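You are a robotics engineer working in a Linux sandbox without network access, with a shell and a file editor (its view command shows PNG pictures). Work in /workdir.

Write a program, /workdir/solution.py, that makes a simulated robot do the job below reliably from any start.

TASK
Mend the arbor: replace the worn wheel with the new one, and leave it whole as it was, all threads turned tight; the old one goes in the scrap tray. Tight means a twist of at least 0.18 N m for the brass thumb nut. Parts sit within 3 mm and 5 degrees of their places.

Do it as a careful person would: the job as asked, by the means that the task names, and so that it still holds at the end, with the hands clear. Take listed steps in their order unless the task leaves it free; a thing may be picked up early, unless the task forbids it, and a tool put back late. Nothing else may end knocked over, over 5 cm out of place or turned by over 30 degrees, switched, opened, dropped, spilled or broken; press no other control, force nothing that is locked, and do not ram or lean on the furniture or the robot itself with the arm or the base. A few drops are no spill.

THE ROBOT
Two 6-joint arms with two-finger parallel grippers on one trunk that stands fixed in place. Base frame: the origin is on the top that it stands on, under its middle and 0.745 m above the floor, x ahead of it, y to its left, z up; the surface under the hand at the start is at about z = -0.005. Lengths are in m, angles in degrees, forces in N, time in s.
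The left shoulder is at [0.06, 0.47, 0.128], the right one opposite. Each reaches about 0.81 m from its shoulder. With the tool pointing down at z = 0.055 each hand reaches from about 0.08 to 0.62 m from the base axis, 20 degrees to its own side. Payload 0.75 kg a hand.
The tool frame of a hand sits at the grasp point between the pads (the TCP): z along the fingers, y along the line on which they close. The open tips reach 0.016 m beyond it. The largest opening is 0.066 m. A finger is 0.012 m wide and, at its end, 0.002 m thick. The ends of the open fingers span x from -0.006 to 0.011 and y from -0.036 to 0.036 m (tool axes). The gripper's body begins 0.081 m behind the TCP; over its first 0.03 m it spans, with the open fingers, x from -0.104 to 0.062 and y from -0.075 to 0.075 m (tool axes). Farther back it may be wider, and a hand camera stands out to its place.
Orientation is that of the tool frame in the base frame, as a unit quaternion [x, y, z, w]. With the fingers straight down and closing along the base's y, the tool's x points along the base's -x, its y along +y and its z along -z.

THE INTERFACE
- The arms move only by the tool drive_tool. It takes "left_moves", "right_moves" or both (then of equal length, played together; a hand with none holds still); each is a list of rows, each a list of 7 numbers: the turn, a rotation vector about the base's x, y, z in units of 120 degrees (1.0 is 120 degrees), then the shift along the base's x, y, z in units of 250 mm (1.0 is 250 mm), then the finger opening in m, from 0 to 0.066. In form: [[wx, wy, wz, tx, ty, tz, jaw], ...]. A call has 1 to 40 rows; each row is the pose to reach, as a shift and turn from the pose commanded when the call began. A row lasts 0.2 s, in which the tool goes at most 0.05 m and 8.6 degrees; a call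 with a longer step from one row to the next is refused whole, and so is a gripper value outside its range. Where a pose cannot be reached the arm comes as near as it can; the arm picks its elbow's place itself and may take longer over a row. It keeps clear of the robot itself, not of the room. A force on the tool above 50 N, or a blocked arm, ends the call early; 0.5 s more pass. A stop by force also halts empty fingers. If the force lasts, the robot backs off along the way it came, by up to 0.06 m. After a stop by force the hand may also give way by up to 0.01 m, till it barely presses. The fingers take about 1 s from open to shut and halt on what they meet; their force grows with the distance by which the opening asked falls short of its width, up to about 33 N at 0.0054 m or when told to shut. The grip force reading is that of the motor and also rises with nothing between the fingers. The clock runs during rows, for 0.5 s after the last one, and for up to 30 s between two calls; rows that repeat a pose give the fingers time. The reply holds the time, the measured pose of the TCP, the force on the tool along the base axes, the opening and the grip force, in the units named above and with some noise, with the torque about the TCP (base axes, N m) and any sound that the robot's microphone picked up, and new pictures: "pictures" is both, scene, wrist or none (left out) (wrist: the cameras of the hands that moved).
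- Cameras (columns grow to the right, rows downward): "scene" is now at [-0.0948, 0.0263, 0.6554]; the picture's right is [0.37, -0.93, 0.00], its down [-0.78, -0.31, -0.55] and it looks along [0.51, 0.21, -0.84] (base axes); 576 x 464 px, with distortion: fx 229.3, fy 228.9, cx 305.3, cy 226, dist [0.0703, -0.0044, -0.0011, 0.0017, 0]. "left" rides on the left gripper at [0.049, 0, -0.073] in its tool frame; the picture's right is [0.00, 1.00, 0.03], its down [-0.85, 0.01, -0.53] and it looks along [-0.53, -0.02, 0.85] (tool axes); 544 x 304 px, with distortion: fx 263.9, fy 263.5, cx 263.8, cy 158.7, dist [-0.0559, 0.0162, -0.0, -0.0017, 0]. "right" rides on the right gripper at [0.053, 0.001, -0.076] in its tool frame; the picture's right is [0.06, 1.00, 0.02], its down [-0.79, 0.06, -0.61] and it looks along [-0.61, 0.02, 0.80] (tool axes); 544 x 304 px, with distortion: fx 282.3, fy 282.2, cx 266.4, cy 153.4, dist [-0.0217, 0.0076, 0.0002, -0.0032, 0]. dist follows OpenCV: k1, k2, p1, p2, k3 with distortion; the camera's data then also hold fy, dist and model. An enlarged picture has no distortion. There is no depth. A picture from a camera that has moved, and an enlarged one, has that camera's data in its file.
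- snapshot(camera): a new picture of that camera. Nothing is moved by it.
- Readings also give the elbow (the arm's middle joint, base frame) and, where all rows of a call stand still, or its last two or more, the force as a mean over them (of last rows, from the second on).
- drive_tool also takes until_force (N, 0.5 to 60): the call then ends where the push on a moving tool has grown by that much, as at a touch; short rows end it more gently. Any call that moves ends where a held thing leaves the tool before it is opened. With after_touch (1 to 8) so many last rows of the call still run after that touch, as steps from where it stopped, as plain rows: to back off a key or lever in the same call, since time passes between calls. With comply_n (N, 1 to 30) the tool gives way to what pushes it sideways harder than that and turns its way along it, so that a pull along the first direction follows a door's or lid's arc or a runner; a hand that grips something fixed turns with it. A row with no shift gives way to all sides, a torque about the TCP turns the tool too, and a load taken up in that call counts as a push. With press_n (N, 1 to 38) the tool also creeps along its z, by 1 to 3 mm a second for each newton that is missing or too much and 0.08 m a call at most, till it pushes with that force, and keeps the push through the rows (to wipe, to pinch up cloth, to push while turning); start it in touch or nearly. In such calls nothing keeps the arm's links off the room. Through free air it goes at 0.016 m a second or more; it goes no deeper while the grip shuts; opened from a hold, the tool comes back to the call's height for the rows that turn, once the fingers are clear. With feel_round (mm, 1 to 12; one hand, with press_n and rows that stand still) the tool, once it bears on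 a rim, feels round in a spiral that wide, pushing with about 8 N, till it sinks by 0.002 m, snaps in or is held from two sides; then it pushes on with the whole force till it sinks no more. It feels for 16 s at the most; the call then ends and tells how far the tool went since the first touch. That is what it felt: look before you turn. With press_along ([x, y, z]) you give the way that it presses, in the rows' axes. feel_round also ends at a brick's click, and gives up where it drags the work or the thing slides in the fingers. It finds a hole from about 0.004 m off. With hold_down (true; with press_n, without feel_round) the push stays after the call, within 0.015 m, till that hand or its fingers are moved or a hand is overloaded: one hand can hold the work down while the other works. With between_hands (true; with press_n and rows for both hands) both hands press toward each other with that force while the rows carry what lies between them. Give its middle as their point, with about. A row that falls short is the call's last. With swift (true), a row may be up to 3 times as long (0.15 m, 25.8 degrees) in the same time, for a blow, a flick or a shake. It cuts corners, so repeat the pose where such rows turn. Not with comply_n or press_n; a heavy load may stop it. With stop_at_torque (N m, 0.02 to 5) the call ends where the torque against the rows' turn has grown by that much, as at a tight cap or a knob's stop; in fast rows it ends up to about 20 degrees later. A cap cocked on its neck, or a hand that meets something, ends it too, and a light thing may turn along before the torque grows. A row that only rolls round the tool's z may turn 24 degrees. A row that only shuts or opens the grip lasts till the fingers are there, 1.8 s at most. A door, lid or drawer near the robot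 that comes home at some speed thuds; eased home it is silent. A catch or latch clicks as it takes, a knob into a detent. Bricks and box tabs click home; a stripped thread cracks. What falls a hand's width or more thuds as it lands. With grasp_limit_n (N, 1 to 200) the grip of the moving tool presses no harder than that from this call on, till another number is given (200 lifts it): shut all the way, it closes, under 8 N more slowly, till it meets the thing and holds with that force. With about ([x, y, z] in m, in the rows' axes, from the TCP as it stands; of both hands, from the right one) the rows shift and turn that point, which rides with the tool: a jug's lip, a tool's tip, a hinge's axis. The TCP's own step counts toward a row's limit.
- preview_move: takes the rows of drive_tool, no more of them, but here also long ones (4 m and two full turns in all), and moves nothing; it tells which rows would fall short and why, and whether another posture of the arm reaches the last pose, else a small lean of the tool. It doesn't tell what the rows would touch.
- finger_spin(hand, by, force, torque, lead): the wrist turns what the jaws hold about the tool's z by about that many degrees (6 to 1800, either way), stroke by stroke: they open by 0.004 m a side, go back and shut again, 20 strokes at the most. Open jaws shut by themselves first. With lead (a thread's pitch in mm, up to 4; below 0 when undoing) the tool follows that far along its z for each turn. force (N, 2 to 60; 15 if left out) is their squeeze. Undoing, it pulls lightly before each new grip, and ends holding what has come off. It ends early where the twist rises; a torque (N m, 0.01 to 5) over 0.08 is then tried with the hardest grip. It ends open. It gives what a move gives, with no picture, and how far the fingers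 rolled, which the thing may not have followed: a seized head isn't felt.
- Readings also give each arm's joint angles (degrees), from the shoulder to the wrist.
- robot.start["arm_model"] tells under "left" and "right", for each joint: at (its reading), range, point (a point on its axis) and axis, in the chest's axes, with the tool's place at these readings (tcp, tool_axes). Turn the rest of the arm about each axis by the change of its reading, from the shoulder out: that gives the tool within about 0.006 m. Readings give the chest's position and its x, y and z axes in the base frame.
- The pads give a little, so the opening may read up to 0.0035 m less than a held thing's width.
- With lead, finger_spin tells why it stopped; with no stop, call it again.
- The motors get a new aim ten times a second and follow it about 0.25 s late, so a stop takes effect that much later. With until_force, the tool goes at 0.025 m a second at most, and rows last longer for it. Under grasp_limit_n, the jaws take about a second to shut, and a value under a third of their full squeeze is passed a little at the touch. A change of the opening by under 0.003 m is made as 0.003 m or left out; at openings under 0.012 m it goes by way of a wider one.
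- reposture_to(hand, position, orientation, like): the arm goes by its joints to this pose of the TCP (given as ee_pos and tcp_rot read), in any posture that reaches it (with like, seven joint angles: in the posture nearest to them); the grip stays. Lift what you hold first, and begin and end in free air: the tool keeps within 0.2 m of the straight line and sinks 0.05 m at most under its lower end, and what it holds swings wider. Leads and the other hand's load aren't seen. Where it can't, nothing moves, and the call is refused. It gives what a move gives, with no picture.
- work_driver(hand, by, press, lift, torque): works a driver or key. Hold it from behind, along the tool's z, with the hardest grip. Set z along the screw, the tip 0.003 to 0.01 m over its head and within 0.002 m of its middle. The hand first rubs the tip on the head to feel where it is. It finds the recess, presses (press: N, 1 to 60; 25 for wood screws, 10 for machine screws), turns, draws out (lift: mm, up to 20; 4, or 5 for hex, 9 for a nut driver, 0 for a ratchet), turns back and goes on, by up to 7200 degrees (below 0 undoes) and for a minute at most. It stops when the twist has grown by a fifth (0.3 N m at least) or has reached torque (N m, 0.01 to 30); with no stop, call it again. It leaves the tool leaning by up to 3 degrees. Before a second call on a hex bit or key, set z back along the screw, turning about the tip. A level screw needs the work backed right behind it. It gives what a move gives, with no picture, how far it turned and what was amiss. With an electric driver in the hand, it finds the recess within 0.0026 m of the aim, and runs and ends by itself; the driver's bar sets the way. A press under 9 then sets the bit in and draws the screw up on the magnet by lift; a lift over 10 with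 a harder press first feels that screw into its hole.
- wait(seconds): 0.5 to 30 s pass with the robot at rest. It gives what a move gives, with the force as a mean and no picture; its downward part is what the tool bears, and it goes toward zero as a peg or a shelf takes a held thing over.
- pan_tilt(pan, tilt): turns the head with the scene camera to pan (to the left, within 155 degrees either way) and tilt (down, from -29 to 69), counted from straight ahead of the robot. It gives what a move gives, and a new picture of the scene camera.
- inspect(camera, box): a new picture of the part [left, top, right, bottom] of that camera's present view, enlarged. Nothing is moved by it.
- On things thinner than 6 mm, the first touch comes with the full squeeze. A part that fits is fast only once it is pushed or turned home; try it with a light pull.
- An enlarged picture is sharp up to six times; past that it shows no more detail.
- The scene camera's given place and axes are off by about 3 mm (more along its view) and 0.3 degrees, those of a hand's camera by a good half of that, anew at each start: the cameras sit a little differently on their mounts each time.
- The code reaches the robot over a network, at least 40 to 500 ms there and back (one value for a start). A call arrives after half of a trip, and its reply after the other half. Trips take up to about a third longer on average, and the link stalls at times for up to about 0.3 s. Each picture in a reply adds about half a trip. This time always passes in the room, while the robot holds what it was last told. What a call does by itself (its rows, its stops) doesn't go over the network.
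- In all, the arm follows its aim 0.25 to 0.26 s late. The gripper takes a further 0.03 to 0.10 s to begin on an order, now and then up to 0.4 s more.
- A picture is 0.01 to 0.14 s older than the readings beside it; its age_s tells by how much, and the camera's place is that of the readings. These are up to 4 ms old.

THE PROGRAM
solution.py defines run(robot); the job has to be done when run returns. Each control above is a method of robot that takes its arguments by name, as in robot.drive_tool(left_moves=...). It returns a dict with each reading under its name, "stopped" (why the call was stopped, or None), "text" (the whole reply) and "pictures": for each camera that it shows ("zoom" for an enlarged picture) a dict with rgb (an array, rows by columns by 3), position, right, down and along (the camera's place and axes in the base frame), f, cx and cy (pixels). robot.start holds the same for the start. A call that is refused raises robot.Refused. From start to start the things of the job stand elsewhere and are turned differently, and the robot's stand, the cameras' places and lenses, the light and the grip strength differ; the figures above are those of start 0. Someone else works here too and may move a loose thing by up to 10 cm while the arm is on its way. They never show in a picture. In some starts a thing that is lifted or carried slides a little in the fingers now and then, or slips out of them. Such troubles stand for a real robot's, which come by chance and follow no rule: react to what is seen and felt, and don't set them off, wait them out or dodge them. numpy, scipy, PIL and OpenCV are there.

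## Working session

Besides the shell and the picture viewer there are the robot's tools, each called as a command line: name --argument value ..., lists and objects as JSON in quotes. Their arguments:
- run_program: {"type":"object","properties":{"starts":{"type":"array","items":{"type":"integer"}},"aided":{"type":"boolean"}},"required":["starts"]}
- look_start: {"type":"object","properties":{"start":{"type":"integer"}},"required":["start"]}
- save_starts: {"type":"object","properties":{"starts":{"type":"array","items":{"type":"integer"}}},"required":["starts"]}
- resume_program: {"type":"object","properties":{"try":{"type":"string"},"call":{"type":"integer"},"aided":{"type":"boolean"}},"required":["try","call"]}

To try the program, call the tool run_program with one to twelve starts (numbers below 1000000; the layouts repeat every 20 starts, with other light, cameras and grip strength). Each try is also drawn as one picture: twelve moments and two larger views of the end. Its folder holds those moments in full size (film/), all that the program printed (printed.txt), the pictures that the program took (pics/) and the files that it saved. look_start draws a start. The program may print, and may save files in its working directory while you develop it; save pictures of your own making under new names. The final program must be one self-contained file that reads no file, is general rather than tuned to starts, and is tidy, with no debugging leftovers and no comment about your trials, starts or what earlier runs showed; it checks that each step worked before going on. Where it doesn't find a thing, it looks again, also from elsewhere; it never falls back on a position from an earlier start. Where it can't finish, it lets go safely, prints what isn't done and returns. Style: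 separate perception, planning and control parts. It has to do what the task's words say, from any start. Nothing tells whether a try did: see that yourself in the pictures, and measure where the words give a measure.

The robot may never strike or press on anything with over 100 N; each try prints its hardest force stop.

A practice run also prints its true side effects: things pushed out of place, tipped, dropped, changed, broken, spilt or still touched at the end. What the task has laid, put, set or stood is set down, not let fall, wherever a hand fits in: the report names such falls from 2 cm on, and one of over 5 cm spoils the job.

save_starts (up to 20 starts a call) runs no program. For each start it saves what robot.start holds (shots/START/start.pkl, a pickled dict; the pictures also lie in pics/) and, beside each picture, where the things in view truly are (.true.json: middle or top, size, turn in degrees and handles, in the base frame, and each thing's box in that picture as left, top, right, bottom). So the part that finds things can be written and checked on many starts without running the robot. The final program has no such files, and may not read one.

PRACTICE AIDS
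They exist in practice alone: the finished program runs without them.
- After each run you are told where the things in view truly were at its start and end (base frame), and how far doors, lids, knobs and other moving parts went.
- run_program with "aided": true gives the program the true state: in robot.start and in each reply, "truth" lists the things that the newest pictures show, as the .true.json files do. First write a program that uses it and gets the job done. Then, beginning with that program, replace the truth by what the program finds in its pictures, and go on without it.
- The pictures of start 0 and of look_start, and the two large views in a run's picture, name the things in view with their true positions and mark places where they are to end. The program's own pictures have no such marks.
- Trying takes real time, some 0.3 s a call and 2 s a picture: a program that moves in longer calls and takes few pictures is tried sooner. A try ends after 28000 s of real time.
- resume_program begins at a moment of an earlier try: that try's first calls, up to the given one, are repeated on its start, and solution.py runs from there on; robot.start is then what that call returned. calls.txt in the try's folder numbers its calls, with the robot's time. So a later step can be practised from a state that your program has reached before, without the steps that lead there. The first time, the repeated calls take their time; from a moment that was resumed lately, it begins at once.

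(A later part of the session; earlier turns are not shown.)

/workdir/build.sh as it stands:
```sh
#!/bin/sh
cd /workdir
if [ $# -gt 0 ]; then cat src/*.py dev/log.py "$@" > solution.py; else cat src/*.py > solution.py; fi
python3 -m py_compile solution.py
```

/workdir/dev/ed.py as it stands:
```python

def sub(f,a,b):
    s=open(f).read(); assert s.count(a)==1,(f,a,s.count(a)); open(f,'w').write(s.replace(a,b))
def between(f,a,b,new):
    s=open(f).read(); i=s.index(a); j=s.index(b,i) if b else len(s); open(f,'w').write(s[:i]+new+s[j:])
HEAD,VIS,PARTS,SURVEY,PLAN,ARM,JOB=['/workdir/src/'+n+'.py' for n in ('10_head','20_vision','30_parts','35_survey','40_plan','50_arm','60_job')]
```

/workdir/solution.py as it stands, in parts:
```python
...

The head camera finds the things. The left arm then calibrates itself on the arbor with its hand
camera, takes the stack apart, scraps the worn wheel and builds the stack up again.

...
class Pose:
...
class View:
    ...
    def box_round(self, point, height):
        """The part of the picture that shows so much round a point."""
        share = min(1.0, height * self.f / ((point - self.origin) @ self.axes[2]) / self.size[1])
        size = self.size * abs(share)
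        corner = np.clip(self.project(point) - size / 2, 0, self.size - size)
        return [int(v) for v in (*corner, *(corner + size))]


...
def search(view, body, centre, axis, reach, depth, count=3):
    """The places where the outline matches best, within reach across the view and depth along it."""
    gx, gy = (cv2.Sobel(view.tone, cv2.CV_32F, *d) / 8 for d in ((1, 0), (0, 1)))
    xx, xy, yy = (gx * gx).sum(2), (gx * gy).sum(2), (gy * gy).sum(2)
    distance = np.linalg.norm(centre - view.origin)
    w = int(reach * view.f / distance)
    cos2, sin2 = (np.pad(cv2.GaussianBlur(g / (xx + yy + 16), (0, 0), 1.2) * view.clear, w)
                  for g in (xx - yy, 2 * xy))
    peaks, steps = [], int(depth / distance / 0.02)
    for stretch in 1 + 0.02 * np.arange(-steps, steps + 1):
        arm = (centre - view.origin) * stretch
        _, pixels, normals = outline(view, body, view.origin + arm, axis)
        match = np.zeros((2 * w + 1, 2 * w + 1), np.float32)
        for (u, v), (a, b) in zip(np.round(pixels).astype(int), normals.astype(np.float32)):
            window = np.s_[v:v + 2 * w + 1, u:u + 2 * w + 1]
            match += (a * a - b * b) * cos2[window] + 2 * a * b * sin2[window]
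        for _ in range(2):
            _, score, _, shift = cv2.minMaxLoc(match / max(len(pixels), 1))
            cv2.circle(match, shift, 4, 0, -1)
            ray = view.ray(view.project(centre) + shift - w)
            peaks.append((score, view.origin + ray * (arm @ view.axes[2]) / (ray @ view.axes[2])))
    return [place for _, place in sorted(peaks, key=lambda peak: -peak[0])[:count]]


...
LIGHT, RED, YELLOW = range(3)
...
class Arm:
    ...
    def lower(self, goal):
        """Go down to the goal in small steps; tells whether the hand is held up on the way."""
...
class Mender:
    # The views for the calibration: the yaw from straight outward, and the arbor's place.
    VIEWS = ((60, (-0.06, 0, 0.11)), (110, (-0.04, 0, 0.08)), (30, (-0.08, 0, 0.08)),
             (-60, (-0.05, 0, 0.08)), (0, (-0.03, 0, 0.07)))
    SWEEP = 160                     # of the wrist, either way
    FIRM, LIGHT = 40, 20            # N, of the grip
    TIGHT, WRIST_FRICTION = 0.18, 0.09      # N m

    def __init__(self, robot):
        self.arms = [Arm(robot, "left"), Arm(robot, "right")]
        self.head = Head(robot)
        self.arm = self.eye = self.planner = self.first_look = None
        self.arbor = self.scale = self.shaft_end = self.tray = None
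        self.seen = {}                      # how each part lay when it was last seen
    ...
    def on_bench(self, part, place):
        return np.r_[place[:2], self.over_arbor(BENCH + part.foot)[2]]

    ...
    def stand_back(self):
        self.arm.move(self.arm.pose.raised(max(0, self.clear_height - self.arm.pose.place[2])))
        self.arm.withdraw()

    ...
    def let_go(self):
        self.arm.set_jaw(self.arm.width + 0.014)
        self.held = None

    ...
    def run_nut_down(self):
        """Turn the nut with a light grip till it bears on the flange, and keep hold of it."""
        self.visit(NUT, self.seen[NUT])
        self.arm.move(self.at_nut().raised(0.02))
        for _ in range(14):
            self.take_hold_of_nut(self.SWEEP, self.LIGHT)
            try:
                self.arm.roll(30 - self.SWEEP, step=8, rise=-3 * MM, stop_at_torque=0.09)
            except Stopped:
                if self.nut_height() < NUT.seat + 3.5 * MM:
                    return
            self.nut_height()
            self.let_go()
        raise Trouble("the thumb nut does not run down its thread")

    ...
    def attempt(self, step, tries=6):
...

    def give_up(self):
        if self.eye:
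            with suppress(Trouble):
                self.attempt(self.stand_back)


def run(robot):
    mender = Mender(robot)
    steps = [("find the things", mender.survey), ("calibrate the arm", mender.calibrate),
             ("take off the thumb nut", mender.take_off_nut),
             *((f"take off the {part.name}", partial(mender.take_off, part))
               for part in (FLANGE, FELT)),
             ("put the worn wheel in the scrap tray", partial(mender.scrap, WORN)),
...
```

View /workdir/runs/028_start128/film.png

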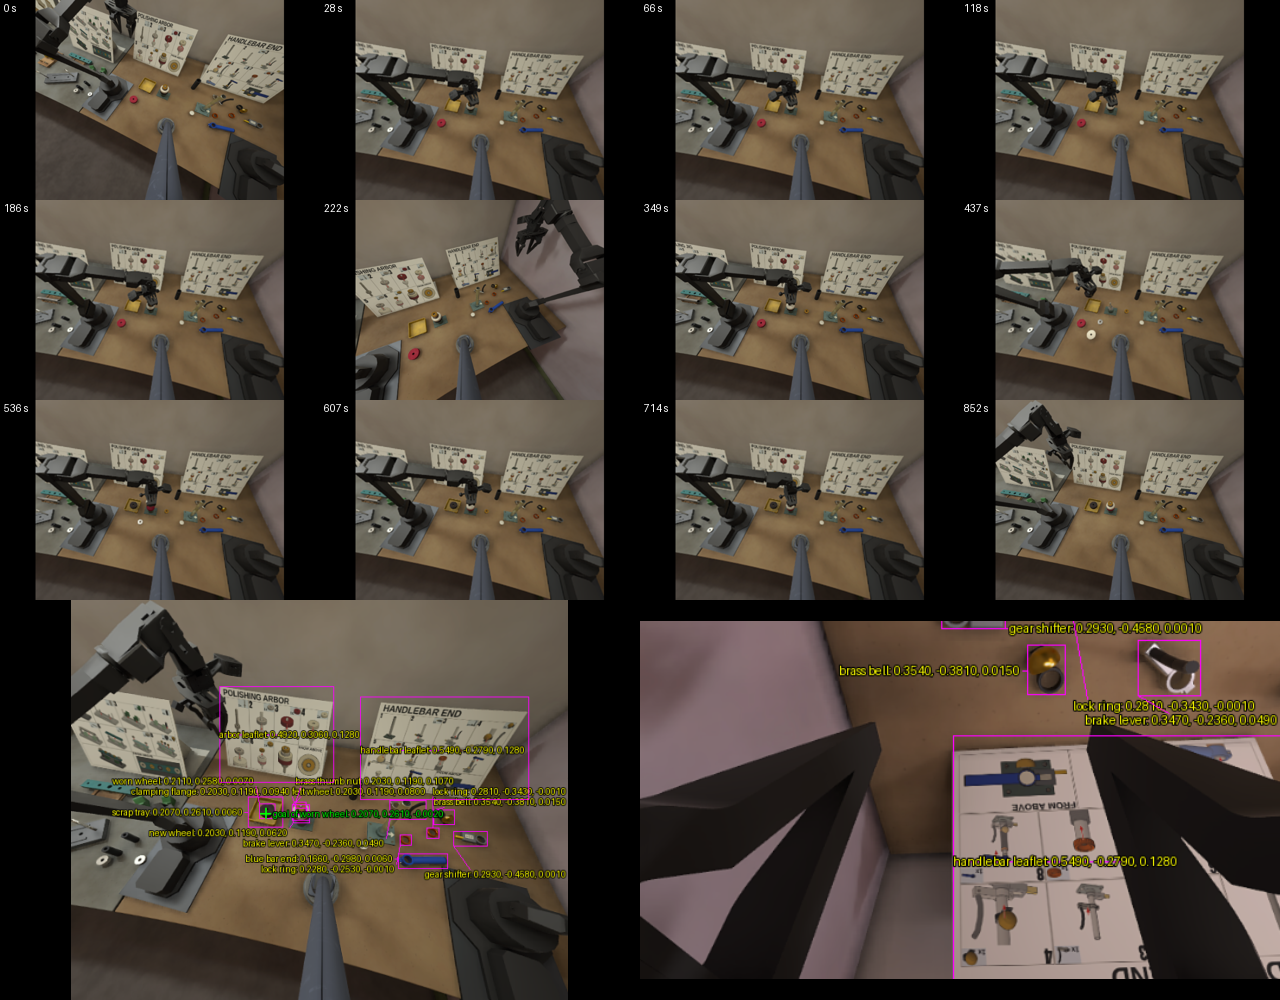

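```bash
cd /workdir && grep -E "^\[(14[6-9]|15[0-5]|18[3-9]|19[0-9]|20[0-8])\]" runs/028_start128/log.txt | grep -v -E "\] fit " | cut -c1-210
```

```text
[146]   d 6 t 202.1 [197.7 112.9 156.7] F [-2.0, 4.3, -1.0] M [0.02, -0.05, 0.03] w 0.052 0.0 J6 4.8 
[146]      goal [205.1 115.  154. ] err [-2.9  1.4  1.2] [ 0.1 -0.1 -0.4]
[147]   d 1 t 202.9 [200.  111.5 155. ] F [-1.7, 4.4, -1.0] M [0.09, 0.02, -0.01] w 0.052 0.0 J6 4.8 
[147]      goal [205.1 115.  154. ] err [-0.6  0.  -0.5] [ 0.  -0.  -0.1]
[148]    SEE thumb nut rel/s [ 0.2  0.4 30.9] local [ 2.7  0.5 32.9] [-0.  -0.1] sup 0.95 ([0.203, 0.119, 0.117], 0, -137.0) lean 0
[149]   d 6 t 205.1 [202.1 110.4 132. ] F [0.2, -0.2, 1.6] M [0.1, -0.02, 0.04] w 0.052 0.1 J6 4.5 
[149]      goal [205.1 115.  130. ] err [ 1.4 -1.   0.5] [-0.5 -0.2 -0.2]
[150]   d 1 t 205.9 [200.5 111.3 129.9] F [-0.7, 0.0, 0.5] M [-0.07, -0.03, -0.1] w 0.052 0.0 J6 4.5 
[150]      goal [205.1 115.  130. ] err [-0.2 -0.1 -1.6] [-0.1  0.3 -0.1]
[151]   d 1 t 206.8 [201.  111.6 131.8] F [0.7, -0.9, -3.6] M [-0.07, 0.01, -0.04] w 0.052 0.1 J6 5.0 
[151]      goal [205.1 115.  130. ] err [0.3 0.2 0.4] [0.3 0.2 0.3]
[152]   d 2 grasp_limit_n=40 t 208.2 [200.9 111.2 132.7] F [0.3, -0.8, -0.4] M [-0.03, -0.07, -0.04] w 0.0316 33.1 J6 5.2 
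[153]   d 4 t 209.8 [201.6 110.9 153.2] F [0.9, -0.1, -2.1] M [-0.08, 0.02, -0.01] w 0.0 9.1 J6 5.2 STOP stopped in row 4 (left hand): the held thing left the tool; the commanded pose is now the 
[153] PRINT   stopped in row 4 (left hand): the held thing left the tool; the commanded pose is now the measured one; trying again
[154]   d 2 t 211.0 [201.5 111.1 153.1] F [-1.2, 0.2, -0.6] M [-0.07, -0.04, 0.01] w 0.0139 0.1 J6 5.1 
[155]   d 1 t 211.8 [200.8 111.6 167.5] F [0.6, 0.2, -1.8] M [-0.03, -0.03, 0.08] w 0.0139 0.0 J6 5.2 
[155]      goal [206.  114.6 167.1] err [-0.7  0.4 -1.1] [0.2 0.2 0.1]
[183]   d 1 t 244.4 [194.5 125.1 168.2] F [0.9, -4.9, -0.6] M [-0.02, -0.02, 0.01] w 0.0517 0.0 J6 4.6 
[183]      goal [199.4 128.9 168.8] err [-0.5 -0.4 -2.1] [ 0.2  0.1 -0.4]
[184]    SEE thumb nut rel/s [ 0.4  0.2 31.1] local [-12.4   0.8  45.9] [ 0.1 -0.7] sup 0.97 ([0.203, 0.119, 0.117], 0, -146.0) lean 1
[185]   d 2 t 245.8 [200.  111.7 151.4] F [-1.5, 3.6, -0.3] M [0.1, 0.03, 0.03] w 0.0517 0.0 J6 4.5 
[185]      goal [204.7 114.9 150.2] err [-0.2  0.3 -0.3] [ 0.2  0.1 -0. ]
[186]    SEE thumb nut rel/s [ 0.3  0.6 31.2] local [ 2.5  0.6 29. ] [0.2 0. ] sup 0.96 ([0.203, 0.119, 0.117], 0, -146.0) lean 0
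[187]   d 1 t 246.9 [200.1 110.9 150.6] F [-0.4, 0.8, -1.3] M [-0.05, -0.06, -0.01] w 0.0517 0.0 J6 4.5 
[188]   d 9 t 249.5 [200.4 110.8 150.6] F [0.0, 0.4, -1.2] M [-0.05, 0.01, 0.04] w 0.0517 0.0 J6 -159.7 
[189]   d 5 t 251.1 [198.1 115.1 132.1] F [1.2, -4.5, -0.4] M [0.09, -0.04, 0.0] w 0.0517 0.2 J6 -160.1 
[189]      goal [202.3 119.3 130.4] err [ 0.3 -0.5  0.2] [ 0.1  0.1 -0.3]
[190]   d 2 grasp_limit_n=40 t 252.5 [197.8 114.9 132.1] F [1.9, -3.9, -0.3] M [0.11, -0.02, 0.04] w 0.032 33.4 J6 -160.1 
[191]   d 1 t 253.3 [197.8 114.9 132.1] F [0.5, -2.0, 1.6] M [0.23, 0.08, 0.01] w 0.032 32.9 J6 -160.1 
[192]   d 11 t 255.9 [216.6 124.4 133.4] F [0.5, 0.1, 0.2] M [0.06, 0.04, 0.06] w 0.0 25.1 J6 -46.9 STOP stopped in row 8 (left hand): the held thing left the tool; the commanded pose is now the 
[192] PRINT   stopped in row 8 (left hand): the held thing left the tool; the commanded pose is now the measured one; trying again
[193]   d 2 t 257.5 [218.7 125.5 133.6] F [0.8, 2.9, 1.3] M [-0.05, 0.03, 0.02] w 0.0139 0.1 J6 -46.9 
[194]   d 2 t 258.6 [217.  125.4 167.2] F [0.6, 0.3, -3.1] M [-0.05, -0.01, 0.05] w 0.0517 0.0 J6 -47.0 
[194]      goal [222.8 129.2 167.1] err [-1.7 -0.3 -1.5] [-0.1  0.3  0.1]
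[195]   d 9 t 261.2 [195.1 126.  170.8] F [2.3, -4.0, 0.7] M [0.03, -0.03, -0.06] w 0.0517 0.1 J6 4.0 
[195]      goal [199.5 129.  168.9] err [-0.2  0.4  0.4] [-0.1  0.5 -0.4]
[196]    SEE thumb nut rel/s [ 0.   0.1 30.6] local [-12.8   0.1  49. ] [ 0.1 -0.5] sup 0.96 ([0.203, 0.119, 0.117], 0, -162.0) lean 0
[197]   d 2 t 262.6 [199.2 111.8 151.7] F [-0.7, 4.0, -1.3] M [0.03, 0.02, -0.07] w 0.0517 0.0 J6 4.8 
[197]      goal [204.7 114.9 149.7] err [-1.   0.4  0.5] [-0.   0.1  0.3]
[198]    SEE thumb nut rel/s [-0.1  0.4 30.9] local [ 2.2  1.  29.6] [-0.  -0.1] sup 0.93 ([0.203, 0.119, 0.117], 0, -162.0) lean 0
[199]   d 1 t 263.8 [199.3 111.7 151.2] F [-1.0, 1.9, -2.1] M [-0.11, 0.0, 0.01] w 0.0517 0.1 J6 4.8 
[200]   d 9 t 266.3 [199.4 110.1 151.1] F [1.3, -3.3, 0.7] M [-0.03, -0.02, 0.07] w 0.0517 0.0 J6 -158.9 
[201]   d 6 t 268.1 [197.1 114.4 131.3] F [-0.6, 0.0, 0.8] M [0.05, -0.04, 0.05] w 0.0517 0.0 J6 -158.7 
[201]      goal [202.2 119.2 130. ] err [-0.7 -1.2 -0.3] [-0.4 -0.2  0.2]
[202]   d 1 t 269.0 [196.9 115.1 130.6] F [-2.8, 4.6, -0.8] M [-0.02, -0.04, 0.04] w 0.0517 0.1 J6 -158.9 
[202]      goal [202.2 119.2 130. ] err [-0.9 -0.5 -0.9] [0.2 0.1 0. ]
[203]   d 1 t 269.8 [196.9 115.2 130.8] F [1.6, -3.1, -0.3] M [-0.1, 0.0, 0.05] w 0.0517 0.0 J6 -158.9 
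[203]      goal [202.2 119.2 130. ] err [-0.9 -0.4 -0.7] [0.3 0.1 0. ]
[204]   d 2 grasp_limit_n=40 t 271.2 [197.4 116.1 131.2] F [0.7, -2.7, 0.7] M [-0.21, 0.03, 0.01] w 0.0313 33.4 J6 -159.2 
[205]   d 1 t 272.1 [197.5 116.1 131.2] F [0.2, -0.7, -0.2] M [-0.13, 0.06, 0.03] w 0.0313 32.5 J6 -159.2 
[206]   d 10 t 274.7 [199.3 113.2 132.1] F [1.1, -2.2, -0.2] M [-0.18, -0.06, -0.04] w 0.0313 33.0 J6 -1.0 
[207]   d 10 t 277.3 [200.3 116.3 131.5] F [1.4, -2.9, 0.0] M [0.07, 0.03, -0.05] w 0.0313 33.0 J6 159.0 
[208]    SEE thumb nut rel/s [ 0.6 -0.6 31. ] local [3.3 0.1 9.4] [ 0.2 -0.1] sup 0.91 ([0.204, 0.118, 0.118], 0, 157.0) lean 0
```

```bash
cd /workdir && python3 - <<'E'
exec(open('dev/ed.py').read())
sub(VIS,'"""The places where the outline matches best, within reach across the view and depth along it."""','"""Where the outline matches best, within reach across the view and depth along it."""')
sub(VIS,'''        share = min(1.0, height * self.f / ((point - self.origin) @ self.axes[2]) / self.size[1])
        size = self.size * abs(share)
''','''        depth = abs((point - self.origin) @ self.axes[2])
        size = self.size * min(1.0, height * self.f / depth / self.size[1])
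''')
sub(HEAD,"The left arm then calibrates itself on the arbor with its hand\ncamera,","The nearer arm then calibrates itself on the arbor with its hand\ncamera,")
sub(JOB,"    FIRM, LIGHT = 40, 20            # N, of the grip","    FIRM, GENTLE = 40, 20           # N, of the grip")
sub(JOB,"self.LIGHT","self.GENTLE")
sub(JOB,'''    def give_up(self):
        if self.eye:
            with suppress(Trouble):
                self.attempt(self.stand_back)
''','''    def give_up(self):
        """Take the hand clear; a part that cannot be put aside is lowered where it is."""
        with suppress(Trouble):
            if self.eye:
                self.attempt(self.stand_back)
        with suppress(Trouble):
            if self.held:
                pose = self.arm.pose
                self.arm.lower(Pose(self.on_bench(self.held, pose.place), pose.turn))
                self.let_go()
                self.stand_back()
''')
E
./build.sh && awk 'length>100{print FILENAME": "FNR": "length}' solution.py; grep -c "" solution.py; grep -n -E "Spy|log\(|truth|pickle" solution.py; rm -rf backup/src_029; cp -r src backup/src_029; md5sum solution.py
```

```text
1418
320:    r, g, b = np.moveaxis(np.log(rgb.astype(np.float32) + 8), -1, 0)
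a6942868f3a12f1453933d5930fce3f5  solution.py
```

run_program --starts '[2000,2001,2002,2003,2004,2005,2006,2007,2008,2009]'

```text
start 2000: the program ran to its end; ended at 819 s after 534 calls; force stops 0; side effects: none; picture: runs/029_start2000/film.png
truly, at the start (base frame, m): new wheel middle [0.067, 0.313, 0.005], turned 158.0 degrees; felt wheel middle [0.136, 0.094, 0.086], turned -77.0 degrees; clamping flange middle [0.136, 0.094, 0.1], turned -77.0 degrees; brass thumb nut middle [0.136, 0.094, 0.114], turned -77.0 degrees; worn wheel middle [0.136, 0.094, 0.066], turned -77.0 degrees; scrap tray top [0.184, 0.226, -0.001], turned 88.0 degrees; arbor leaflet middle [0.402, 0.28, 0.127], turned -77.0 degrees; gear shifter middle [0.289, -0.437, 0.002], turned -77.0 degrees; brass bell middle [0.401, -0.42, 0.015], turned -56.0 degrees; blue bar end middle [0.195, -0.406, 0.007], turned -50.0 degrees; lock ring middle [0.322, -0.341, 0.0], turned -80.0 degrees; brake lever middle [0.385, -0.27, 0.049], turned -110.0 degrees; lock ring middle [0.25, -0.243, 0.0], turned -68.0 degrees; handlebar leaflet middle [0.54, -0.244, 0.127], turned -77.0 degrees; scrap tray middle [0.184, 0.226, 0.009], turned -92.0 degrees
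truly, at the end (base frame, m): new wheel middle [0.135, 0.094, 0.066], turned 152.0 degrees; felt wheel middle [0.136, 0.094, 0.086], turned -65.0 degrees; clamping flange middle [0.136, 0.094, 0.1], turned -78.0 degrees; brass thumb nut middle [0.136, 0.094, 0.114], turned -3.0 degrees; worn wheel middle [0.185, 0.228, 0.009], turned -38.0 degrees; scrap tray top [0.184, 0.226, -0.001], turned 88.0 degrees; arbor leaflet middle [0.402, 0.28, 0.127], turned -77.0 degrees; gear shifter middle [0.289, -0.437, 0.002], turned -77.0 degrees; brass bell middle [0.401, -0.42, 0.015], turned -56.0 degrees; blue bar end middle [0.195, -0.406, 0.007], turned -50.0 degrees; lock ring middle [0.322, -0.341, 0.0], turned -80.0 degrees; scrap tray middle [0.184, 0.226, 0.009], turned -92.0 degrees; brake lever middle [0.385, -0.27, 0.049], turned -110.0 degrees; arbor shaft middle [0.136, 0.094, 0.063], turned -79.0 degrees; lock ring middle [0.25, -0.243, 0.0], turned -68.0 degrees; handlebar leaflet middle [0.54, -0.244, 0.127], turned -77.0 degrees
find the things
calibrate the arm
take off the thumb nut
take off the flange
take off the felt wheel
put the worn wheel in the scrap tray
fit the new wheel
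fit the felt wheel
fit the flange
fit the thumb nut
tighten the thumb nut
  with a twist of 0.44 N m
take the hand clear
The arbor is mended.

start 2001: the program ran to its end; ended at 673 s after 513 calls; force stops 0; side effects: none; picture: runs/029_start2001/film.png
truly, at the start (base frame, m): new wheel middle [0.115, 0.278, 0.007], turned 16.0 degrees; felt wheel middle [0.244, 0.149, 0.08], turned -86.0 degrees; clamping flange middle [0.244, 0.149, 0.093], turned -86.0 degrees; brass thumb nut middle [0.244, 0.149, 0.109], turned -90.0 degrees; worn wheel middle [0.244, 0.149, 0.063], turned -86.0 degrees; scrap tray top [0.305, 0.254, 0.002], turned 86.0 degrees; gear shifter middle [0.32, -0.414, 0.006], turned -89.0 degrees; scrap tray middle [0.305, 0.254, 0.011], turned -94.0 degrees; brass bell middle [0.427, -0.399, 0.019], turned -143.0 degrees; blue bar end middle [0.235, -0.329, 0.011], turned -110.0 degrees; arbor leaflet middle [0.545, 0.285, 0.128], turned -84.0 degrees; lock ring middle [0.328, -0.315, 0.004], turned -45.0 degrees; brake lever middle [0.409, -0.199, 0.053], turned -52.0 degrees; rubber grip middle [0.313, -0.002, 0.048], turned -74.0 degrees; lock ring middle [0.333, -0.188, 0.004], turned -97.0 degrees; handlebar leaflet middle [0.594, -0.245, 0.128], turned -86.0 degrees
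truly, at the end (base frame, m): new wheel middle [0.243, 0.149, 0.063], turned 3.0 degrees; felt wheel middle [0.243, 0.15, 0.08], turned -81.0 degrees; clamping flange middle [0.244, 0.149, 0.093], turned -93.0 degrees; brass thumb nut middle [0.244, 0.149, 0.106], turned -58.0 degrees; worn wheel middle [0.308, 0.254, 0.011], turned -65.0 degrees; scrap tray top [0.306, 0.253, 0.002], turned 86.0 degrees; gear shifter middle [0.32, -0.414, 0.006], turned -89.0 degrees; brass bell middle [0.427, -0.399, 0.019], turned -143.0 degrees; scrap tray middle [0.306, 0.253, 0.011], turned -94.0 degrees; arbor shaft middle [0.244, 0.149, 0.06], turned -86.0 degrees; blue bar end middle [0.235, -0.329, 0.011], turned -110.0 degrees; lock ring middle [0.328, -0.315, 0.004], turned -45.0 degrees; arbor leaflet middle [0.545, 0.285, 0.128], turned -84.0 degrees; brake lever middle [0.409, -0.199, 0.053], turned -52.0 degrees; lock ring middle [0.333, -0.188, 0.004], turned -97.0 degrees; handlebar leaflet middle [0.594, -0.245, 0.128], turned -86.0 degrees
find the things
calibrate the arm
take off the thumb nut
take off the flange
take off the felt wheel
put the worn wheel in the scrap tray
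fit the new wheel
fit the felt wheel
fit the flange
fit the thumb nut
tighten the thumb nut
  with a twist of 0.41 N m
take the hand clear
The arbor is mended.

start 2002: the program ran to its end; ended at 671 s after 524 calls; force stops 0; side effects: none; picture: runs/029_start2002/film.png
truly, at the start (base frame, m): new wheel middle [0.108, 0.207, 0.006], turned 134.0 degrees; felt wheel middle [0.291, 0.053, 0.081], turned -95.0 degrees; clamping flange middle [0.291, 0.053, 0.095], turned -95.0 degrees; brass thumb nut middle [0.291, 0.053, 0.11], turned 86.0 degrees; worn wheel middle [0.291, 0.053, 0.063], turned -95.0 degrees; scrap tray top [0.362, 0.238, 0.0], turned -140.0 degrees; scrap tray middle [0.362, 0.238, 0.009], turned 40.0 degrees; arbor leaflet middle [0.597, 0.244, 0.138], turned -100.0 degrees; brass bell middle [0.357, -0.531, 0.015], turned -96.0 degrees; gear shifter middle [0.29, -0.503, 0.003], turned -96.0 degrees; lock ring middle [0.337, -0.439, 0.001], turned -41.0 degrees; brake lever middle [0.412, -0.413, 0.045], turned -86.0 degrees; blue bar end middle [0.229, -0.413, 0.007], turned -130.0 degrees; lock ring middle [0.275, -0.31, 0.001], turned -90.0 degrees; handlebar leaflet middle [0.572, -0.393, 0.138], turned -95.0 degrees; vee block middle [0.234, 0.592, 0.016], turned -105.0 degrees
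truly, at the end (base frame, m): new wheel middle [0.291, 0.053, 0.063], turned 149.0 degrees; felt wheel middle [0.29, 0.053, 0.081], turned -93.0 degrees; clamping flange middle [0.291, 0.053, 0.095], turned -108.0 degrees; brass thumb nut middle [0.291, 0.053, 0.108], turned -162.0 degrees; worn wheel middle [0.366, 0.234, 0.009], turned -124.0 degrees; scrap tray top [0.362, 0.238, 0.0], turned -140.0 degrees; brass bell middle [0.357, -0.531, 0.015], turned -96.0 degrees; gear shifter middle [0.29, -0.503, 0.003], turned -96.0 degrees; lock ring middle [0.337, -0.439, 0.001], turned -41.0 degrees; brake lever middle [0.412, -0.413, 0.045], turned -86.0 degrees; blue bar end middle [0.229, -0.413, 0.007], turned -130.0 degrees; scrap tray middle [0.362, 0.238, 0.009], turned 40.0 degrees; lock ring middle [0.275, -0.31, 0.001], turned -90.0 degrees; handlebar leaflet middle [0.572, -0.393, 0.138], turned -95.0 degrees; vee block middle [0.234, 0.592, 0.016], turned -105.0 degrees; spacer pillar middle [0.166, 0.605, 0.02], turned -137.0 degrees
find the things
calibrate the arm
take off the thumb nut
take off the flange
take off the felt wheel
put the worn wheel in the scrap tray
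fit the new wheel
fit the felt wheel
fit the flange
fit the thumb nut
tighten the thumb nut
  with a twist of 0.44 N m
take the hand clear
The arbor is mended.

start 2003: the program ran to its end; ended at 708 s after 577 calls; force stops 0; side effects: none; picture: runs/029_start2003/film.png
truly, at the start (base frame, m): new wheel middle [0.375, 0.037, 0.002], turned -72.0 degrees; felt wheel middle [0.301, 0.089, 0.071], turned -88.0 degrees; clamping flange middle [0.301, 0.089, 0.084], turned -88.0 degrees; brass thumb nut middle [0.301, 0.089, 0.098], turned -166.0 degrees; worn wheel middle [0.301, 0.089, 0.055], turned -88.0 degrees; scrap tray top [0.172, 0.262, -0.003], turned -140.0 degrees; arbor shaft middle [0.301, 0.089, 0.052], turned -88.0 degrees; scrap tray middle [0.172, 0.262, 0.006], turned 40.0 degrees; arbor leaflet middle [0.572, 0.222, 0.137], turned -89.0 degrees; gear shifter middle [0.354, -0.518, 0.0], turned -94.0 degrees; blue bar end middle [0.215, -0.393, 0.005], turned -126.0 degrees; brass bell middle [0.441, -0.471, 0.013], turned -100.0 degrees; brake lever middle [0.43, -0.355, 0.044], turned -85.0 degrees; lock ring middle [0.358, -0.339, -0.002], turned -145.0 degrees; lock ring middle [0.305, -0.28, -0.002], turned -60.0 degrees; end plug middle [0.304, -0.034, 0.005], turned 51.0 degrees
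truly, at the end (base frame, m): new wheel middle [0.301, 0.089, 0.055], turned -62.0 degrees; felt wheel middle [0.301, 0.089, 0.071], turned -92.0 degrees; clamping flange middle [0.301, 0.089, 0.084], turned -89.0 degrees; brass thumb nut middle [0.301, 0.089, 0.096], turned 8.0 degrees; worn wheel middle [0.167, 0.257, 0.006], turned -129.0 degrees; scrap tray top [0.172, 0.262, -0.003], turned -140.0 degrees; gear shifter middle [0.354, -0.518, 0.0], turned -94.0 degrees; blue bar end middle [0.215, -0.393, 0.005], turned -126.0 degrees; brass bell middle [0.441, -0.471, 0.013], turned -100.0 degrees; scrap tray middle [0.172, 0.262, 0.006], turned 40.0 degrees; brake lever middle [0.43, -0.355, 0.044], turned -85.0 degrees; lock ring middle [0.358, -0.339, -0.002], turned -145.0 degrees; lock ring middle [0.305, -0.28, -0.002], turned -60.0 degrees; spacer pillar middle [0.152, 0.57, 0.018], turned -130.0 degrees; arbor shaft middle [0.301, 0.089, 0.052], turned -89.0 degrees; vee block middle [0.265, 0.63, 0.012], turned -129.0 degrees
find the things
calibrate the arm
take off the thumb nut
take off the flange
take off the felt wheel
put the worn wheel in the scrap tray
fit the new wheel
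fit the felt wheel
fit the flange
fit the thumb nut
tighten the thumb nut
  with a twist of 0.44 N m
take the hand clear
The arbor is mended.

start 2004: the program ran to its end; ended at 319 s after 267 calls; force stops 0; side effects: none; picture: runs/029_start2004/film.png
truly, at the start (base frame, m): new wheel middle [0.225, 0.074, 0.002], turned 18.0 degrees; felt wheel middle [0.29, 0.155, 0.079], turned -87.0 degrees; clamping flange middle [0.29, 0.155, 0.093], turned -87.0 degrees; brass thumb nut middle [0.29, 0.155, 0.109], turned 27.0 degrees; worn wheel middle [0.29, 0.155, 0.061], turned -87.0 degrees; scrap tray top [0.236, 0.302, -0.003], turned 86.0 degrees; arbor leaflet middle [0.513, 0.376, 0.136], turned -81.0 degrees; gear shifter middle [0.377, -0.385, -0.001], turned -51.0 degrees; blue bar end middle [0.244, -0.336, 0.004], turned -96.0 degrees; scrap tray middle [0.236, 0.302, 0.006], turned -94.0 degrees; brass bell middle [0.47, -0.348, 0.011], turned -109.0 degrees; lock ring middle [0.329, -0.249, -0.003], turned -95.0 degrees; brake lever middle [0.451, -0.257, 0.043], turned -86.0 degrees; vee block middle [0.194, 0.671, 0.009], turned -87.0 degrees; spacer pillar middle [0.133, 0.634, 0.019], turned -46.0 degrees; lock ring middle [0.375, -0.217, -0.003], turned -41.0 degrees
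truly, at the end (base frame, m): clamping flange middle [0.289, 0.155, 0.047], turned -87.0 degrees; new wheel middle [0.225, 0.074, 0.002], turned 18.0 degrees; felt wheel middle [0.191, -0.017, 0.002], turned -133.0 degrees; clamping flange middle [0.367, 0.067, -0.003], turned -44.0 degrees; brass thumb nut middle [0.181, 0.187, 0.001], turned 84.0 degrees; worn wheel middle [0.237, 0.301, 0.006], turned -83.0 degrees; scrap tray top [0.236, 0.302, -0.003], turned 86.0 degrees; scrap tray middle [0.236, 0.302, 0.006], turned -94.0 degrees; arbor shaft middle [0.29, 0.155, 0.058], turned -87.0 degrees; arbor leaflet middle [0.513, 0.376, 0.136], turned -81.0 degrees; gear shifter middle [0.377, -0.385, -0.001], turned -51.0 degrees; blue bar end middle [0.244, -0.336, 0.004], turned -96.0 degrees; brass bell middle [0.47, -0.348, 0.011], turned -109.0 degrees; lock ring middle [0.329, -0.249, -0.003], turned -95.0 degrees; brake lever middle [0.451, -0.257, 0.043], turned -86.0 degrees; lock ring middle [0.375, -0.217, -0.003], turned -41.0 degrees
find the things
calibrate the arm
take off the thumb nut
take off the flange
take off the felt wheel
put the worn wheel in the scrap tray
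  the scrap tray is not to be seen; trying again
  the scrap tray is not to be seen; trying again
  the scrap tray is not to be seen; trying again
  the scrap tray is not to be seen; trying again
  the scrap tray is not to be seen; trying again
Stopped: the scrap tray is not to be seen. Not done: put the worn wheel in the scrap tray; fit the new wheel; fit the felt wheel; fit the flange; fit the thumb nut; tighten the thumb nut; take the hand clear.

start 2005: the program ran to its end; ended at 625 s after 513 calls; force stops 0; side effects: none; picture: runs/029_start2005/film.png
truly, at the start (base frame, m): new wheel middle [0.193, 0.278, 0.003], turned 90.0 degrees; felt wheel middle [0.274, 0.131, 0.084], turned -95.0 degrees; clamping flange middle [0.274, 0.131, 0.098], turned -95.0 degrees; brass thumb nut middle [0.274, 0.131, 0.115], turned -53.0 degrees; worn wheel middle [0.274, 0.131, 0.064], turned -95.0 degrees; scrap tray top [0.398, 0.282, -0.003], turned 76.0 degrees; scrap tray middle [0.398, 0.282, 0.007], turned -104.0 degrees; arbor leaflet middle [0.593, 0.256, 0.127], turned -91.0 degrees; brass bell middle [0.373, -0.407, 0.014], turned -130.0 degrees; gear shifter middle [0.253, -0.394, 0.0], turned -154.0 degrees; vee block middle [0.274, 0.641, 0.011], turned -90.0 degrees; lock ring middle [0.319, -0.304, -0.001], turned -143.0 degrees; brake lever middle [0.419, -0.29, 0.047], turned -87.0 degrees; spacer pillar middle [0.2, 0.652, 0.02], turned -97.0 degrees; handlebar leaflet middle [0.556, -0.315, 0.127], turned -95.0 degrees; blue bar end middle [0.165, -0.295, 0.005], turned -152.0 degrees
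truly, at the end (base frame, m): new wheel middle [0.274, 0.131, 0.064], turned 59.0 degrees; felt wheel middle [0.274, 0.131, 0.084], turned -98.0 degrees; clamping flange middle [0.274, 0.131, 0.098], turned -100.0 degrees; brass thumb nut middle [0.274, 0.131, 0.112], turned 142.0 degrees; worn wheel middle [0.397, 0.282, 0.007], turned -107.0 degrees; scrap tray top [0.398, 0.282, -0.003], turned 76.0 degrees; brass bell middle [0.373, -0.407, 0.014], turned -130.0 degrees; gear shifter middle [0.253, -0.394, 0.0], turned -154.0 degrees; arbor shaft middle [0.274, 0.131, 0.061], turned -96.0 degrees; scrap tray middle [0.398, 0.282, 0.007], turned -104.0 degrees; lock ring middle [0.319, -0.304, -0.001], turned -143.0 degrees; brake lever middle [0.419, -0.29, 0.047], turned -87.0 degrees; handlebar leaflet middle [0.556, -0.315, 0.127], turned -95.0 degrees; blue bar end middle [0.165, -0.295, 0.005], turned -152.0 degrees; lock ring middle [0.305, -0.242, -0.001], turned -52.0 degrees; arbor leaflet middle [0.593, 0.256, 0.127], turned -91.0 degrees
find the things
calibrate the arm
take off the thumb nut
take off the flange
take off the felt wheel
put the worn wheel in the scrap tray
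fit the new wheel
fit the felt wheel
fit the flange
fit the thumb nut
tighten the thumb nut
  with a twist of 0.44 N m
take the hand clear
The arbor is mended.

start 2006: the program ran to its end; ended at 581 s after 478 calls; force stops 0; side effects: none; picture: runs/029_start2006/film.png
truly, at the start (base frame, m): new wheel middle [0.156, 0.152, 0.008], turned -115.0 degrees; felt wheel middle [0.235, 0.136, 0.088], turned -82.0 degrees; clamping flange middle [0.235, 0.136, 0.102], turned -82.0 degrees; brass thumb nut middle [0.235, 0.136, 0.116], turned -82.0 degrees; worn wheel middle [0.235, 0.136, 0.069], turned -82.0 degrees; scrap tray top [0.296, 0.287, 0.003], turned -109.0 degrees; scrap tray middle [0.296, 0.287, 0.013], turned 71.0 degrees; gear shifter middle [0.354, -0.465, 0.005], turned -83.0 degrees; arbor leaflet middle [0.485, 0.402, 0.13], turned -74.0 degrees; blue bar end middle [0.214, -0.356, 0.01], turned -65.0 degrees; brass bell middle [0.412, -0.36, 0.017], turned -112.0 degrees; lock ring middle [0.264, -0.328, 0.004], turned -67.0 degrees; lock ring middle [0.275, -0.263, 0.004], turned -37.0 degrees; brake lever middle [0.457, -0.25, 0.048], turned -39.0 degrees; handlebar leaflet middle [0.607, -0.238, 0.13], turned -82.0 degrees
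truly, at the end (base frame, m): new wheel middle [0.235, 0.136, 0.069], turned -123.0 degrees; felt wheel middle [0.235, 0.136, 0.088], turned -78.0 degrees; clamping flange middle [0.235, 0.136, 0.102], turned -85.0 degrees; brass thumb nut middle [0.235, 0.136, 0.116], turned 158.0 degrees; worn wheel middle [0.294, 0.288, 0.013], turned -81.0 degrees; scrap tray top [0.296, 0.287, 0.003], turned -109.0 degrees; gear shifter middle [0.354, -0.465, 0.005], turned -83.0 degrees; scrap tray middle [0.296, 0.287, 0.013], turned 71.0 degrees; arbor leaflet middle [0.485, 0.402, 0.13], turned -74.0 degrees; blue bar end middle [0.214, -0.356, 0.01], turned -65.0 degrees; brass bell middle [0.412, -0.36, 0.017], turned -112.0 degrees; arbor shaft middle [0.235, 0.136, 0.066], turned -84.0 degrees; lock ring middle [0.264, -0.328, 0.004], turned -67.0 degrees; lock ring middle [0.275, -0.263, 0.004], turned -37.0 degrees; brake lever middle [0.457, -0.25, 0.048], turned -39.0 degrees; handlebar leaflet middle [0.607, -0.238, 0.13], turned -82.0 degrees
find the things
calibrate the arm
take off the thumb nut
take off the flange
take off the felt wheel
put the worn wheel in the scrap tray
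fit the new wheel
fit the felt wheel
fit the flange
fit the thumb nut
tighten the thumb nut
  with a twist of 0.39 N m
take the hand clear
The arbor is mended.

start 2007: the program ran to its end; ended at 764 s after 500 calls; force stops 0; side effects: none; picture: runs/029_start2007/film.png
truly, at the start (base frame, m): new wheel middle [0.255, 0.212, 0.003], turned 56.0 degrees; felt wheel middle [0.291, 0.098, 0.073], turned -83.0 degrees; clamping flange middle [0.291, 0.098, 0.085], turned -83.0 degrees; brass thumb nut middle [0.291, 0.098, 0.1], turned 137.0 degrees; worn wheel middle [0.291, 0.098, 0.056], turned -83.0 degrees; scrap tray top [0.36, 0.295, -0.002], turned 86.0 degrees; scrap tray middle [0.36, 0.295, 0.008], turned -94.0 degrees; blue bar end middle [0.275, -0.391, 0.006], turned -116.0 degrees; gear shifter middle [0.406, -0.462, 0.001], turned -87.0 degrees; arbor leaflet middle [0.574, 0.221, 0.123], turned -79.0 degrees; lock ring middle [0.357, -0.351, -0.001], turned -31.0 degrees; lock ring middle [0.427, -0.365, -0.001], turned -113.0 degrees; brass bell middle [0.496, -0.439, 0.014], turned -57.0 degrees; brake lever middle [0.42, -0.247, 0.046], turned -24.0 degrees; vee block middle [0.182, 0.586, 0.012], turned -45.0 degrees; end plug middle [0.281, -0.057, 0.006], turned 68.0 degrees
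truly, at the end (base frame, m): new wheel middle [0.291, 0.098, 0.056], turned 13.0 degrees; felt wheel middle [0.291, 0.097, 0.073], turned -90.0 degrees; clamping flange middle [0.291, 0.098, 0.085], turned -88.0 degrees; brass thumb nut middle [0.291, 0.098, 0.097], turned 37.0 degrees; worn wheel middle [0.361, 0.292, 0.007], turned -85.0 degrees; scrap tray top [0.36, 0.295, -0.002], turned 86.0 degrees; blue bar end middle [0.275, -0.391, 0.006], turned -116.0 degrees; gear shifter middle [0.406, -0.462, 0.001], turned -87.0 degrees; scrap tray middle [0.36, 0.295, 0.008], turned -94.0 degrees; lock ring middle [0.357, -0.351, -0.001], turned -31.0 degrees; lock ring middle [0.427, -0.365, -0.001], turned -113.0 degrees; brass bell middle [0.496, -0.439, 0.014], turned -57.0 degrees; arbor shaft middle [0.291, 0.098, 0.053], turned -84.0 degrees; vee block middle [0.182, 0.586, 0.012], turned -45.0 degrees; brake lever middle [0.42, -0.247, 0.046], turned -24.0 degrees; arbor leaflet middle [0.574, 0.221, 0.123], turned -79.0 degrees
find the things
calibrate the arm
take off the thumb nut
take off the flange
take off the felt wheel
put the worn wheel in the scrap tray
fit the new wheel
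fit the felt wheel
fit the flange
fit the thumb nut
tighten the thumb nut
  with a twist of 0.39 N m
take the hand clear
The arbor is mended.

start 2008: the program ran to its end; ended at 710 s after 532 calls; force stops 0; side effects: none; picture: runs/029_start2008/film.png
truly, at the start (base frame, m): new wheel middle [0.059, 0.289, 0.003], turned -63.0 degrees; felt wheel middle [0.203, 0.119, 0.08], turned -86.0 degrees; clamping flange middle [0.203, 0.119, 0.094], turned -86.0 degrees; brass thumb nut middle [0.203, 0.119, 0.107], turned -86.0 degrees; worn wheel middle [0.203, 0.119, 0.062], turned -86.0 degrees; scrap tray top [0.207, 0.261, -0.002], turned 91.0 degrees; gear shifter middle [0.293, -0.458, 0.001], turned -90.0 degrees; brass bell middle [0.354, -0.381, 0.015], turned -60.0 degrees; arbor leaflet middle [0.492, 0.306, 0.128], turned -88.0 degrees; lock ring middle [0.281, -0.343, -0.001], turned -97.0 degrees; brake lever middle [0.347, -0.236, 0.049], turned -125.0 degrees; blue bar end middle [0.166, -0.298, 0.006], turned -74.0 degrees; vee block middle [0.145, 0.633, 0.013], turned -70.0 degrees; scrap tray middle [0.207, 0.261, 0.006], turned -89.0 degrees; handlebar leaflet middle [0.549, -0.279, 0.128], turned -86.0 degrees; lock ring middle [0.228, -0.253, -0.001], turned -59.0 degrees
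truly, at the end (base frame, m): new wheel middle [0.203, 0.119, 0.062], turned -75.0 degrees; felt wheel middle [0.203, 0.119, 0.08], turned -87.0 degrees; clamping flange middle [0.203, 0.119, 0.094], turned -86.0 degrees; brass thumb nut middle [0.203, 0.119, 0.107], turned 46.0 degrees; worn wheel middle [0.212, 0.263, 0.007], turned -48.0 degrees; scrap tray top [0.207, 0.261, -0.002], turned 91.0 degrees; gear shifter middle [0.293, -0.458, 0.001], turned -90.0 degrees; brass bell middle [0.354, -0.381, 0.015], turned -60.0 degrees; arbor leaflet middle [0.492, 0.306, 0.128], turned -88.0 degrees; scrap tray middle [0.207, 0.261, 0.006], turned -89.0 degrees; lock ring middle [0.281, -0.343, -0.001], turned -97.0 degrees; arbor shaft middle [0.203, 0.119, 0.059], turned -88.0 degrees; brake lever middle [0.347, -0.236, 0.049], turned -125.0 degrees; blue bar end middle [0.166, -0.298, 0.006], turned -74.0 degrees; handlebar leaflet middle [0.549, -0.279, 0.128], turned -86.0 degrees; lock ring middle [0.228, -0.253, -0.001], turned -59.0 degrees
find the things
calibrate the arm
take off the thumb nut
take off the flange
take off the felt wheel
put the worn wheel in the scrap tray
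fit the new wheel
fit the felt wheel
fit the flange
fit the thumb nut
tighten the thumb nut
  with a twist of 0.41 N m
take the hand clear
The arbor is mended.

start 2009: the program ran to its end; ended at 664 s after 510 calls; force stops 0; side effects: none; picture: runs/029_start2009/film.png
truly, at the start (base frame, m): new wheel middle [0.15, 0.274, 0.004], turned 32.0 degrees; felt wheel middle [0.229, 0.12, 0.082], turned -88.0 degrees; clamping flange middle [0.229, 0.12, 0.096], turned -88.0 degrees; brass thumb nut middle [0.229, 0.12, 0.112], turned 109.0 degrees; worn wheel middle [0.229, 0.12, 0.063], turned -88.0 degrees; scrap tray top [0.295, 0.239, -0.002], turned -90.0 degrees; scrap tray middle [0.295, 0.239, 0.007], turned 90.0 degrees; gear shifter middle [0.287, -0.469, 0.002], turned -89.0 degrees; arbor leaflet middle [0.512, 0.148, 0.122], turned -80.0 degrees; brass bell middle [0.361, -0.377, 0.016], turned -92.0 degrees; lock ring middle [0.308, -0.33, 0.0], turned -142.0 degrees; blue bar end middle [0.204, -0.309, 0.007], turned -73.0 degrees; brake lever middle [0.412, -0.273, 0.051], turned -98.0 degrees; vee block middle [0.195, 0.643, 0.011], turned -77.0 degrees; handlebar leaflet middle [0.566, -0.285, 0.122], turned -88.0 degrees; lock ring middle [0.333, -0.231, 0.0], turned -66.0 degrees
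truly, at the end (base frame, m): new wheel middle [0.229, 0.12, 0.063], turned 13.0 degrees; felt wheel middle [0.229, 0.12, 0.082], turned -91.0 degrees; clamping flange middle [0.229, 0.12, 0.096], turned -93.0 degrees; brass thumb nut middle [0.229, 0.12, 0.109], turned 70.0 degrees; worn wheel middle [0.295, 0.239, 0.008], turned -74.0 degrees; scrap tray top [0.295, 0.239, -0.002], turned -90.0 degrees; gear shifter middle [0.287, -0.469, 0.002], turned -89.0 degrees; brass bell middle [0.361, -0.377, 0.016], turned -92.0 degrees; scrap tray middle [0.295, 0.239, 0.007], turned 90.0 degrees; lock ring middle [0.308, -0.33, 0.0], turned -142.0 degrees; arbor shaft middle [0.229, 0.12, 0.06], turned -89.0 degrees; blue bar end middle [0.204, -0.309, 0.007], turned -73.0 degrees; brake lever middle [0.412, -0.273, 0.051], turned -98.0 degrees; handlebar leaflet middle [0.566, -0.285, 0.122], turned -88.0 degrees; lock ring middle [0.333, -0.231, 0.0], turned -66.0 degrees; arbor leaflet middle [0.512, 0.148, 0.122], turned -80.0 degrees
find the things
calibrate the arm
take off the thumb nut
take off the flange
take off the felt wheel
put the worn wheel in the scrap tray
fit the new wheel
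fit the felt wheel
fit the flange
fit the thumb nut
tighten the thumb nut
  with a twist of 0.56 N m
take the hand clear
The arbor is mended.
```

```bash
cd /workdir && ls runs/029_start2004 runs/029_start2004/pics | head -150 | tr '\n' ' '; echo; tail -42 runs/029_start2004/calls.txt | cut -c1-110; cat dev/off.py | head -40; cat mont.py
```

```text
runs/029_start2004: calls.txt film film.png pics printed.txt solution.py  runs/029_start2004/pics: 000_left.json 000_left.png 000_right.json 000_right.png 000_scene.json 000_scene.png 001_scene.json 001_scene.png 002_zoom.json 002_zoom.png 003_scene.json 003_scene.png 004_zoom.json 004_zoom.png 005_scene.json 005_scene.png 006_scene.json 006_scene.png 008_zoom.json 008_zoom.png 009_zoom.json 009_zoom.png 012_zoom.json 012_zoom.png 014_zoom.json 014_zoom.png 017_zoom.json 017_zoom.png 019_zoom.json 019_zoom.png 024_zoom.json 024_zoom.png 026_zoom.json 026_zoom.png 039_zoom.json 039_zoom.png 053_zoom.json 053_zoom.png 068_zoom.json 068_zoom.png 087_zoom.json 087_zoom.png 101_zoom.json 101_zoom.png 113_zoom.json 113_zoom.png 118_zoom.json 118_zoom.png 121_zoom.json 121_zoom.png 127_zoom.json 127_zoom.png 128_zoom.json 128_zoom.png 129_scene.json 129_scene.png 133_zoom.json 133_zoom.png 150_zoom.json 150_zoom.png 154_zoom.json 154_zoom.png 157_zoom.json 157_zoom.png 163_zoom.json 163_zoom.png 164_scene.json 164_scene.png 168_zoom.json 168_zoom.png 185_zoom.json 185_zoom.png 189_zoom.json 189_zoom.png 193_zoom.json 193_zoom.png 199_zoom.json 199_zoom.png 200_scene.json 200_scene.png 204_zoom.json 204_zoom.png 221_zoom.json 221_zoom.png 226_scene.json 226_scene.png 229_zoom.json 229_zoom.png 233_zoom.json 233_zoom.png 238_zoom.json 238_zoom.png 242_zoom.json 242_zoom.png 259_zoom.json 259_zoom.png 263_scene.json 263_scene.png 264_scene.json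 264_scene.png 265_scene.json 265_scene.png 269_scene.json 269_scene.png 270_scene.json 270_scene.png 271_scene.json 271_scene.png 275_scene.json 275_scene.png 276_scene.json 276_scene.png 277_scene.json 277_scene.png 281_scene.json 281_scene.png 282_scene.json 282_scene.png 283_scene.json 283_scene.png 287_scene.json 287_scene.png 288_scene.json 288_scene.png 289_scene.json 289_scene.png 293_scene.json 293_scene.png 294_scene.json 294_scene.png 295_scene.json 295_scene.png 
226 268.4 s drive_tool
227 270.2 s drive_tool
228 270.3 s inspect
229 272.2 s drive_tool
230 274.0 s drive_tool
231 275.2 s drive_tool
232 275.3 s snapshot
233 276.9 s pan_tilt
234 278.8 s pan_tilt
235 279.7 s drive_tool
236 280.5 s drive_tool
237 281.3 s drive_tool
238 282.8 s pan_tilt
239 284.4 s pan_tilt
240 286.3 s pan_tilt
241 287.2 s drive_tool
242 288.1 s drive_tool
243 288.8 s drive_tool
244 290.3 s pan_tilt
245 291.9 s pan_tilt
246 293.8 s pan_tilt
247 294.8 s drive_tool
248 295.6 s drive_tool
249 296.4 s drive_tool
250 297.9 s pan_tilt
251 299.4 s pan_tilt
252 301.3 s pan_tilt
253 302.4 s drive_tool
254 303.2 s drive_tool
255 303.9 s drive_tool
256 305.4 s pan_tilt
257 307.0 s pan_tilt
258 308.9 s pan_tilt
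259 309.9 s drive_tool
260 310.7 s drive_tool
261 311.5 s drive_tool
262 313.0 s pan_tilt
263 314.5 s pan_tilt
264 316.5 s pan_tilt
265 317.4 s drive_tool
266 318.3 s drive_tool
267 319.1 s drive_tool
import json,pickle,glob,numpy as np
from PIL import Image
np.set_printoptions(precision=4,suppress=True,linewidth=200)
def load(f):
    d=json.load(open(f[:-4]+'.json')); d['rgb']=np.array(Image.open(f).convert('RGB')); return d
def tile(ims,out,cols=3):
    w=max(i.shape[1] for i in ims);h=max(i.shape[0] for i in ims); rows=(len(ims)+cols-1)//cols
    W=np.zeros((h*rows,w*cols,3),np.uint8)
    for k,i in enumerate(ims): W[h*(k//cols):h*(k//cols)+i.shape[0],w*(k%cols):w*(k%cols)+i.shape[1]]=i
    Image.fromarray(W).save(out)
import sys
from PIL import Image, ImageDraw
def mont(files,out,cols=3,scale=1.0):
    ims=[Image.open(f).convert('RGB') for f in files]
    ims=[i.resize((int(i.width*scale),int(i.height*scale)),Image.LANCZOS) for i in ims]
    w=max(i.width for i in ims);h=max(i.height for i in ims)
    rows=(len(ims)+cols-1)//cols
    W=Image.new('RGB',(w*cols,h*rows))
    for k,(i,f) in enumerate(zip(ims,files)):
        W.paste(i,(w*(k%cols),h*(k//cols)))
        ImageDraw.Draw(W).text((w*(k%cols)+3,h*(k//cols)+3),f.split('/')[-1],fill=(0,255,0))
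    W.save(out)
if __name__=='__main__':
    mont(sys.argv[4:],sys.argv[1],int(sys.argv[2]),float(sys.argv[3]))
```

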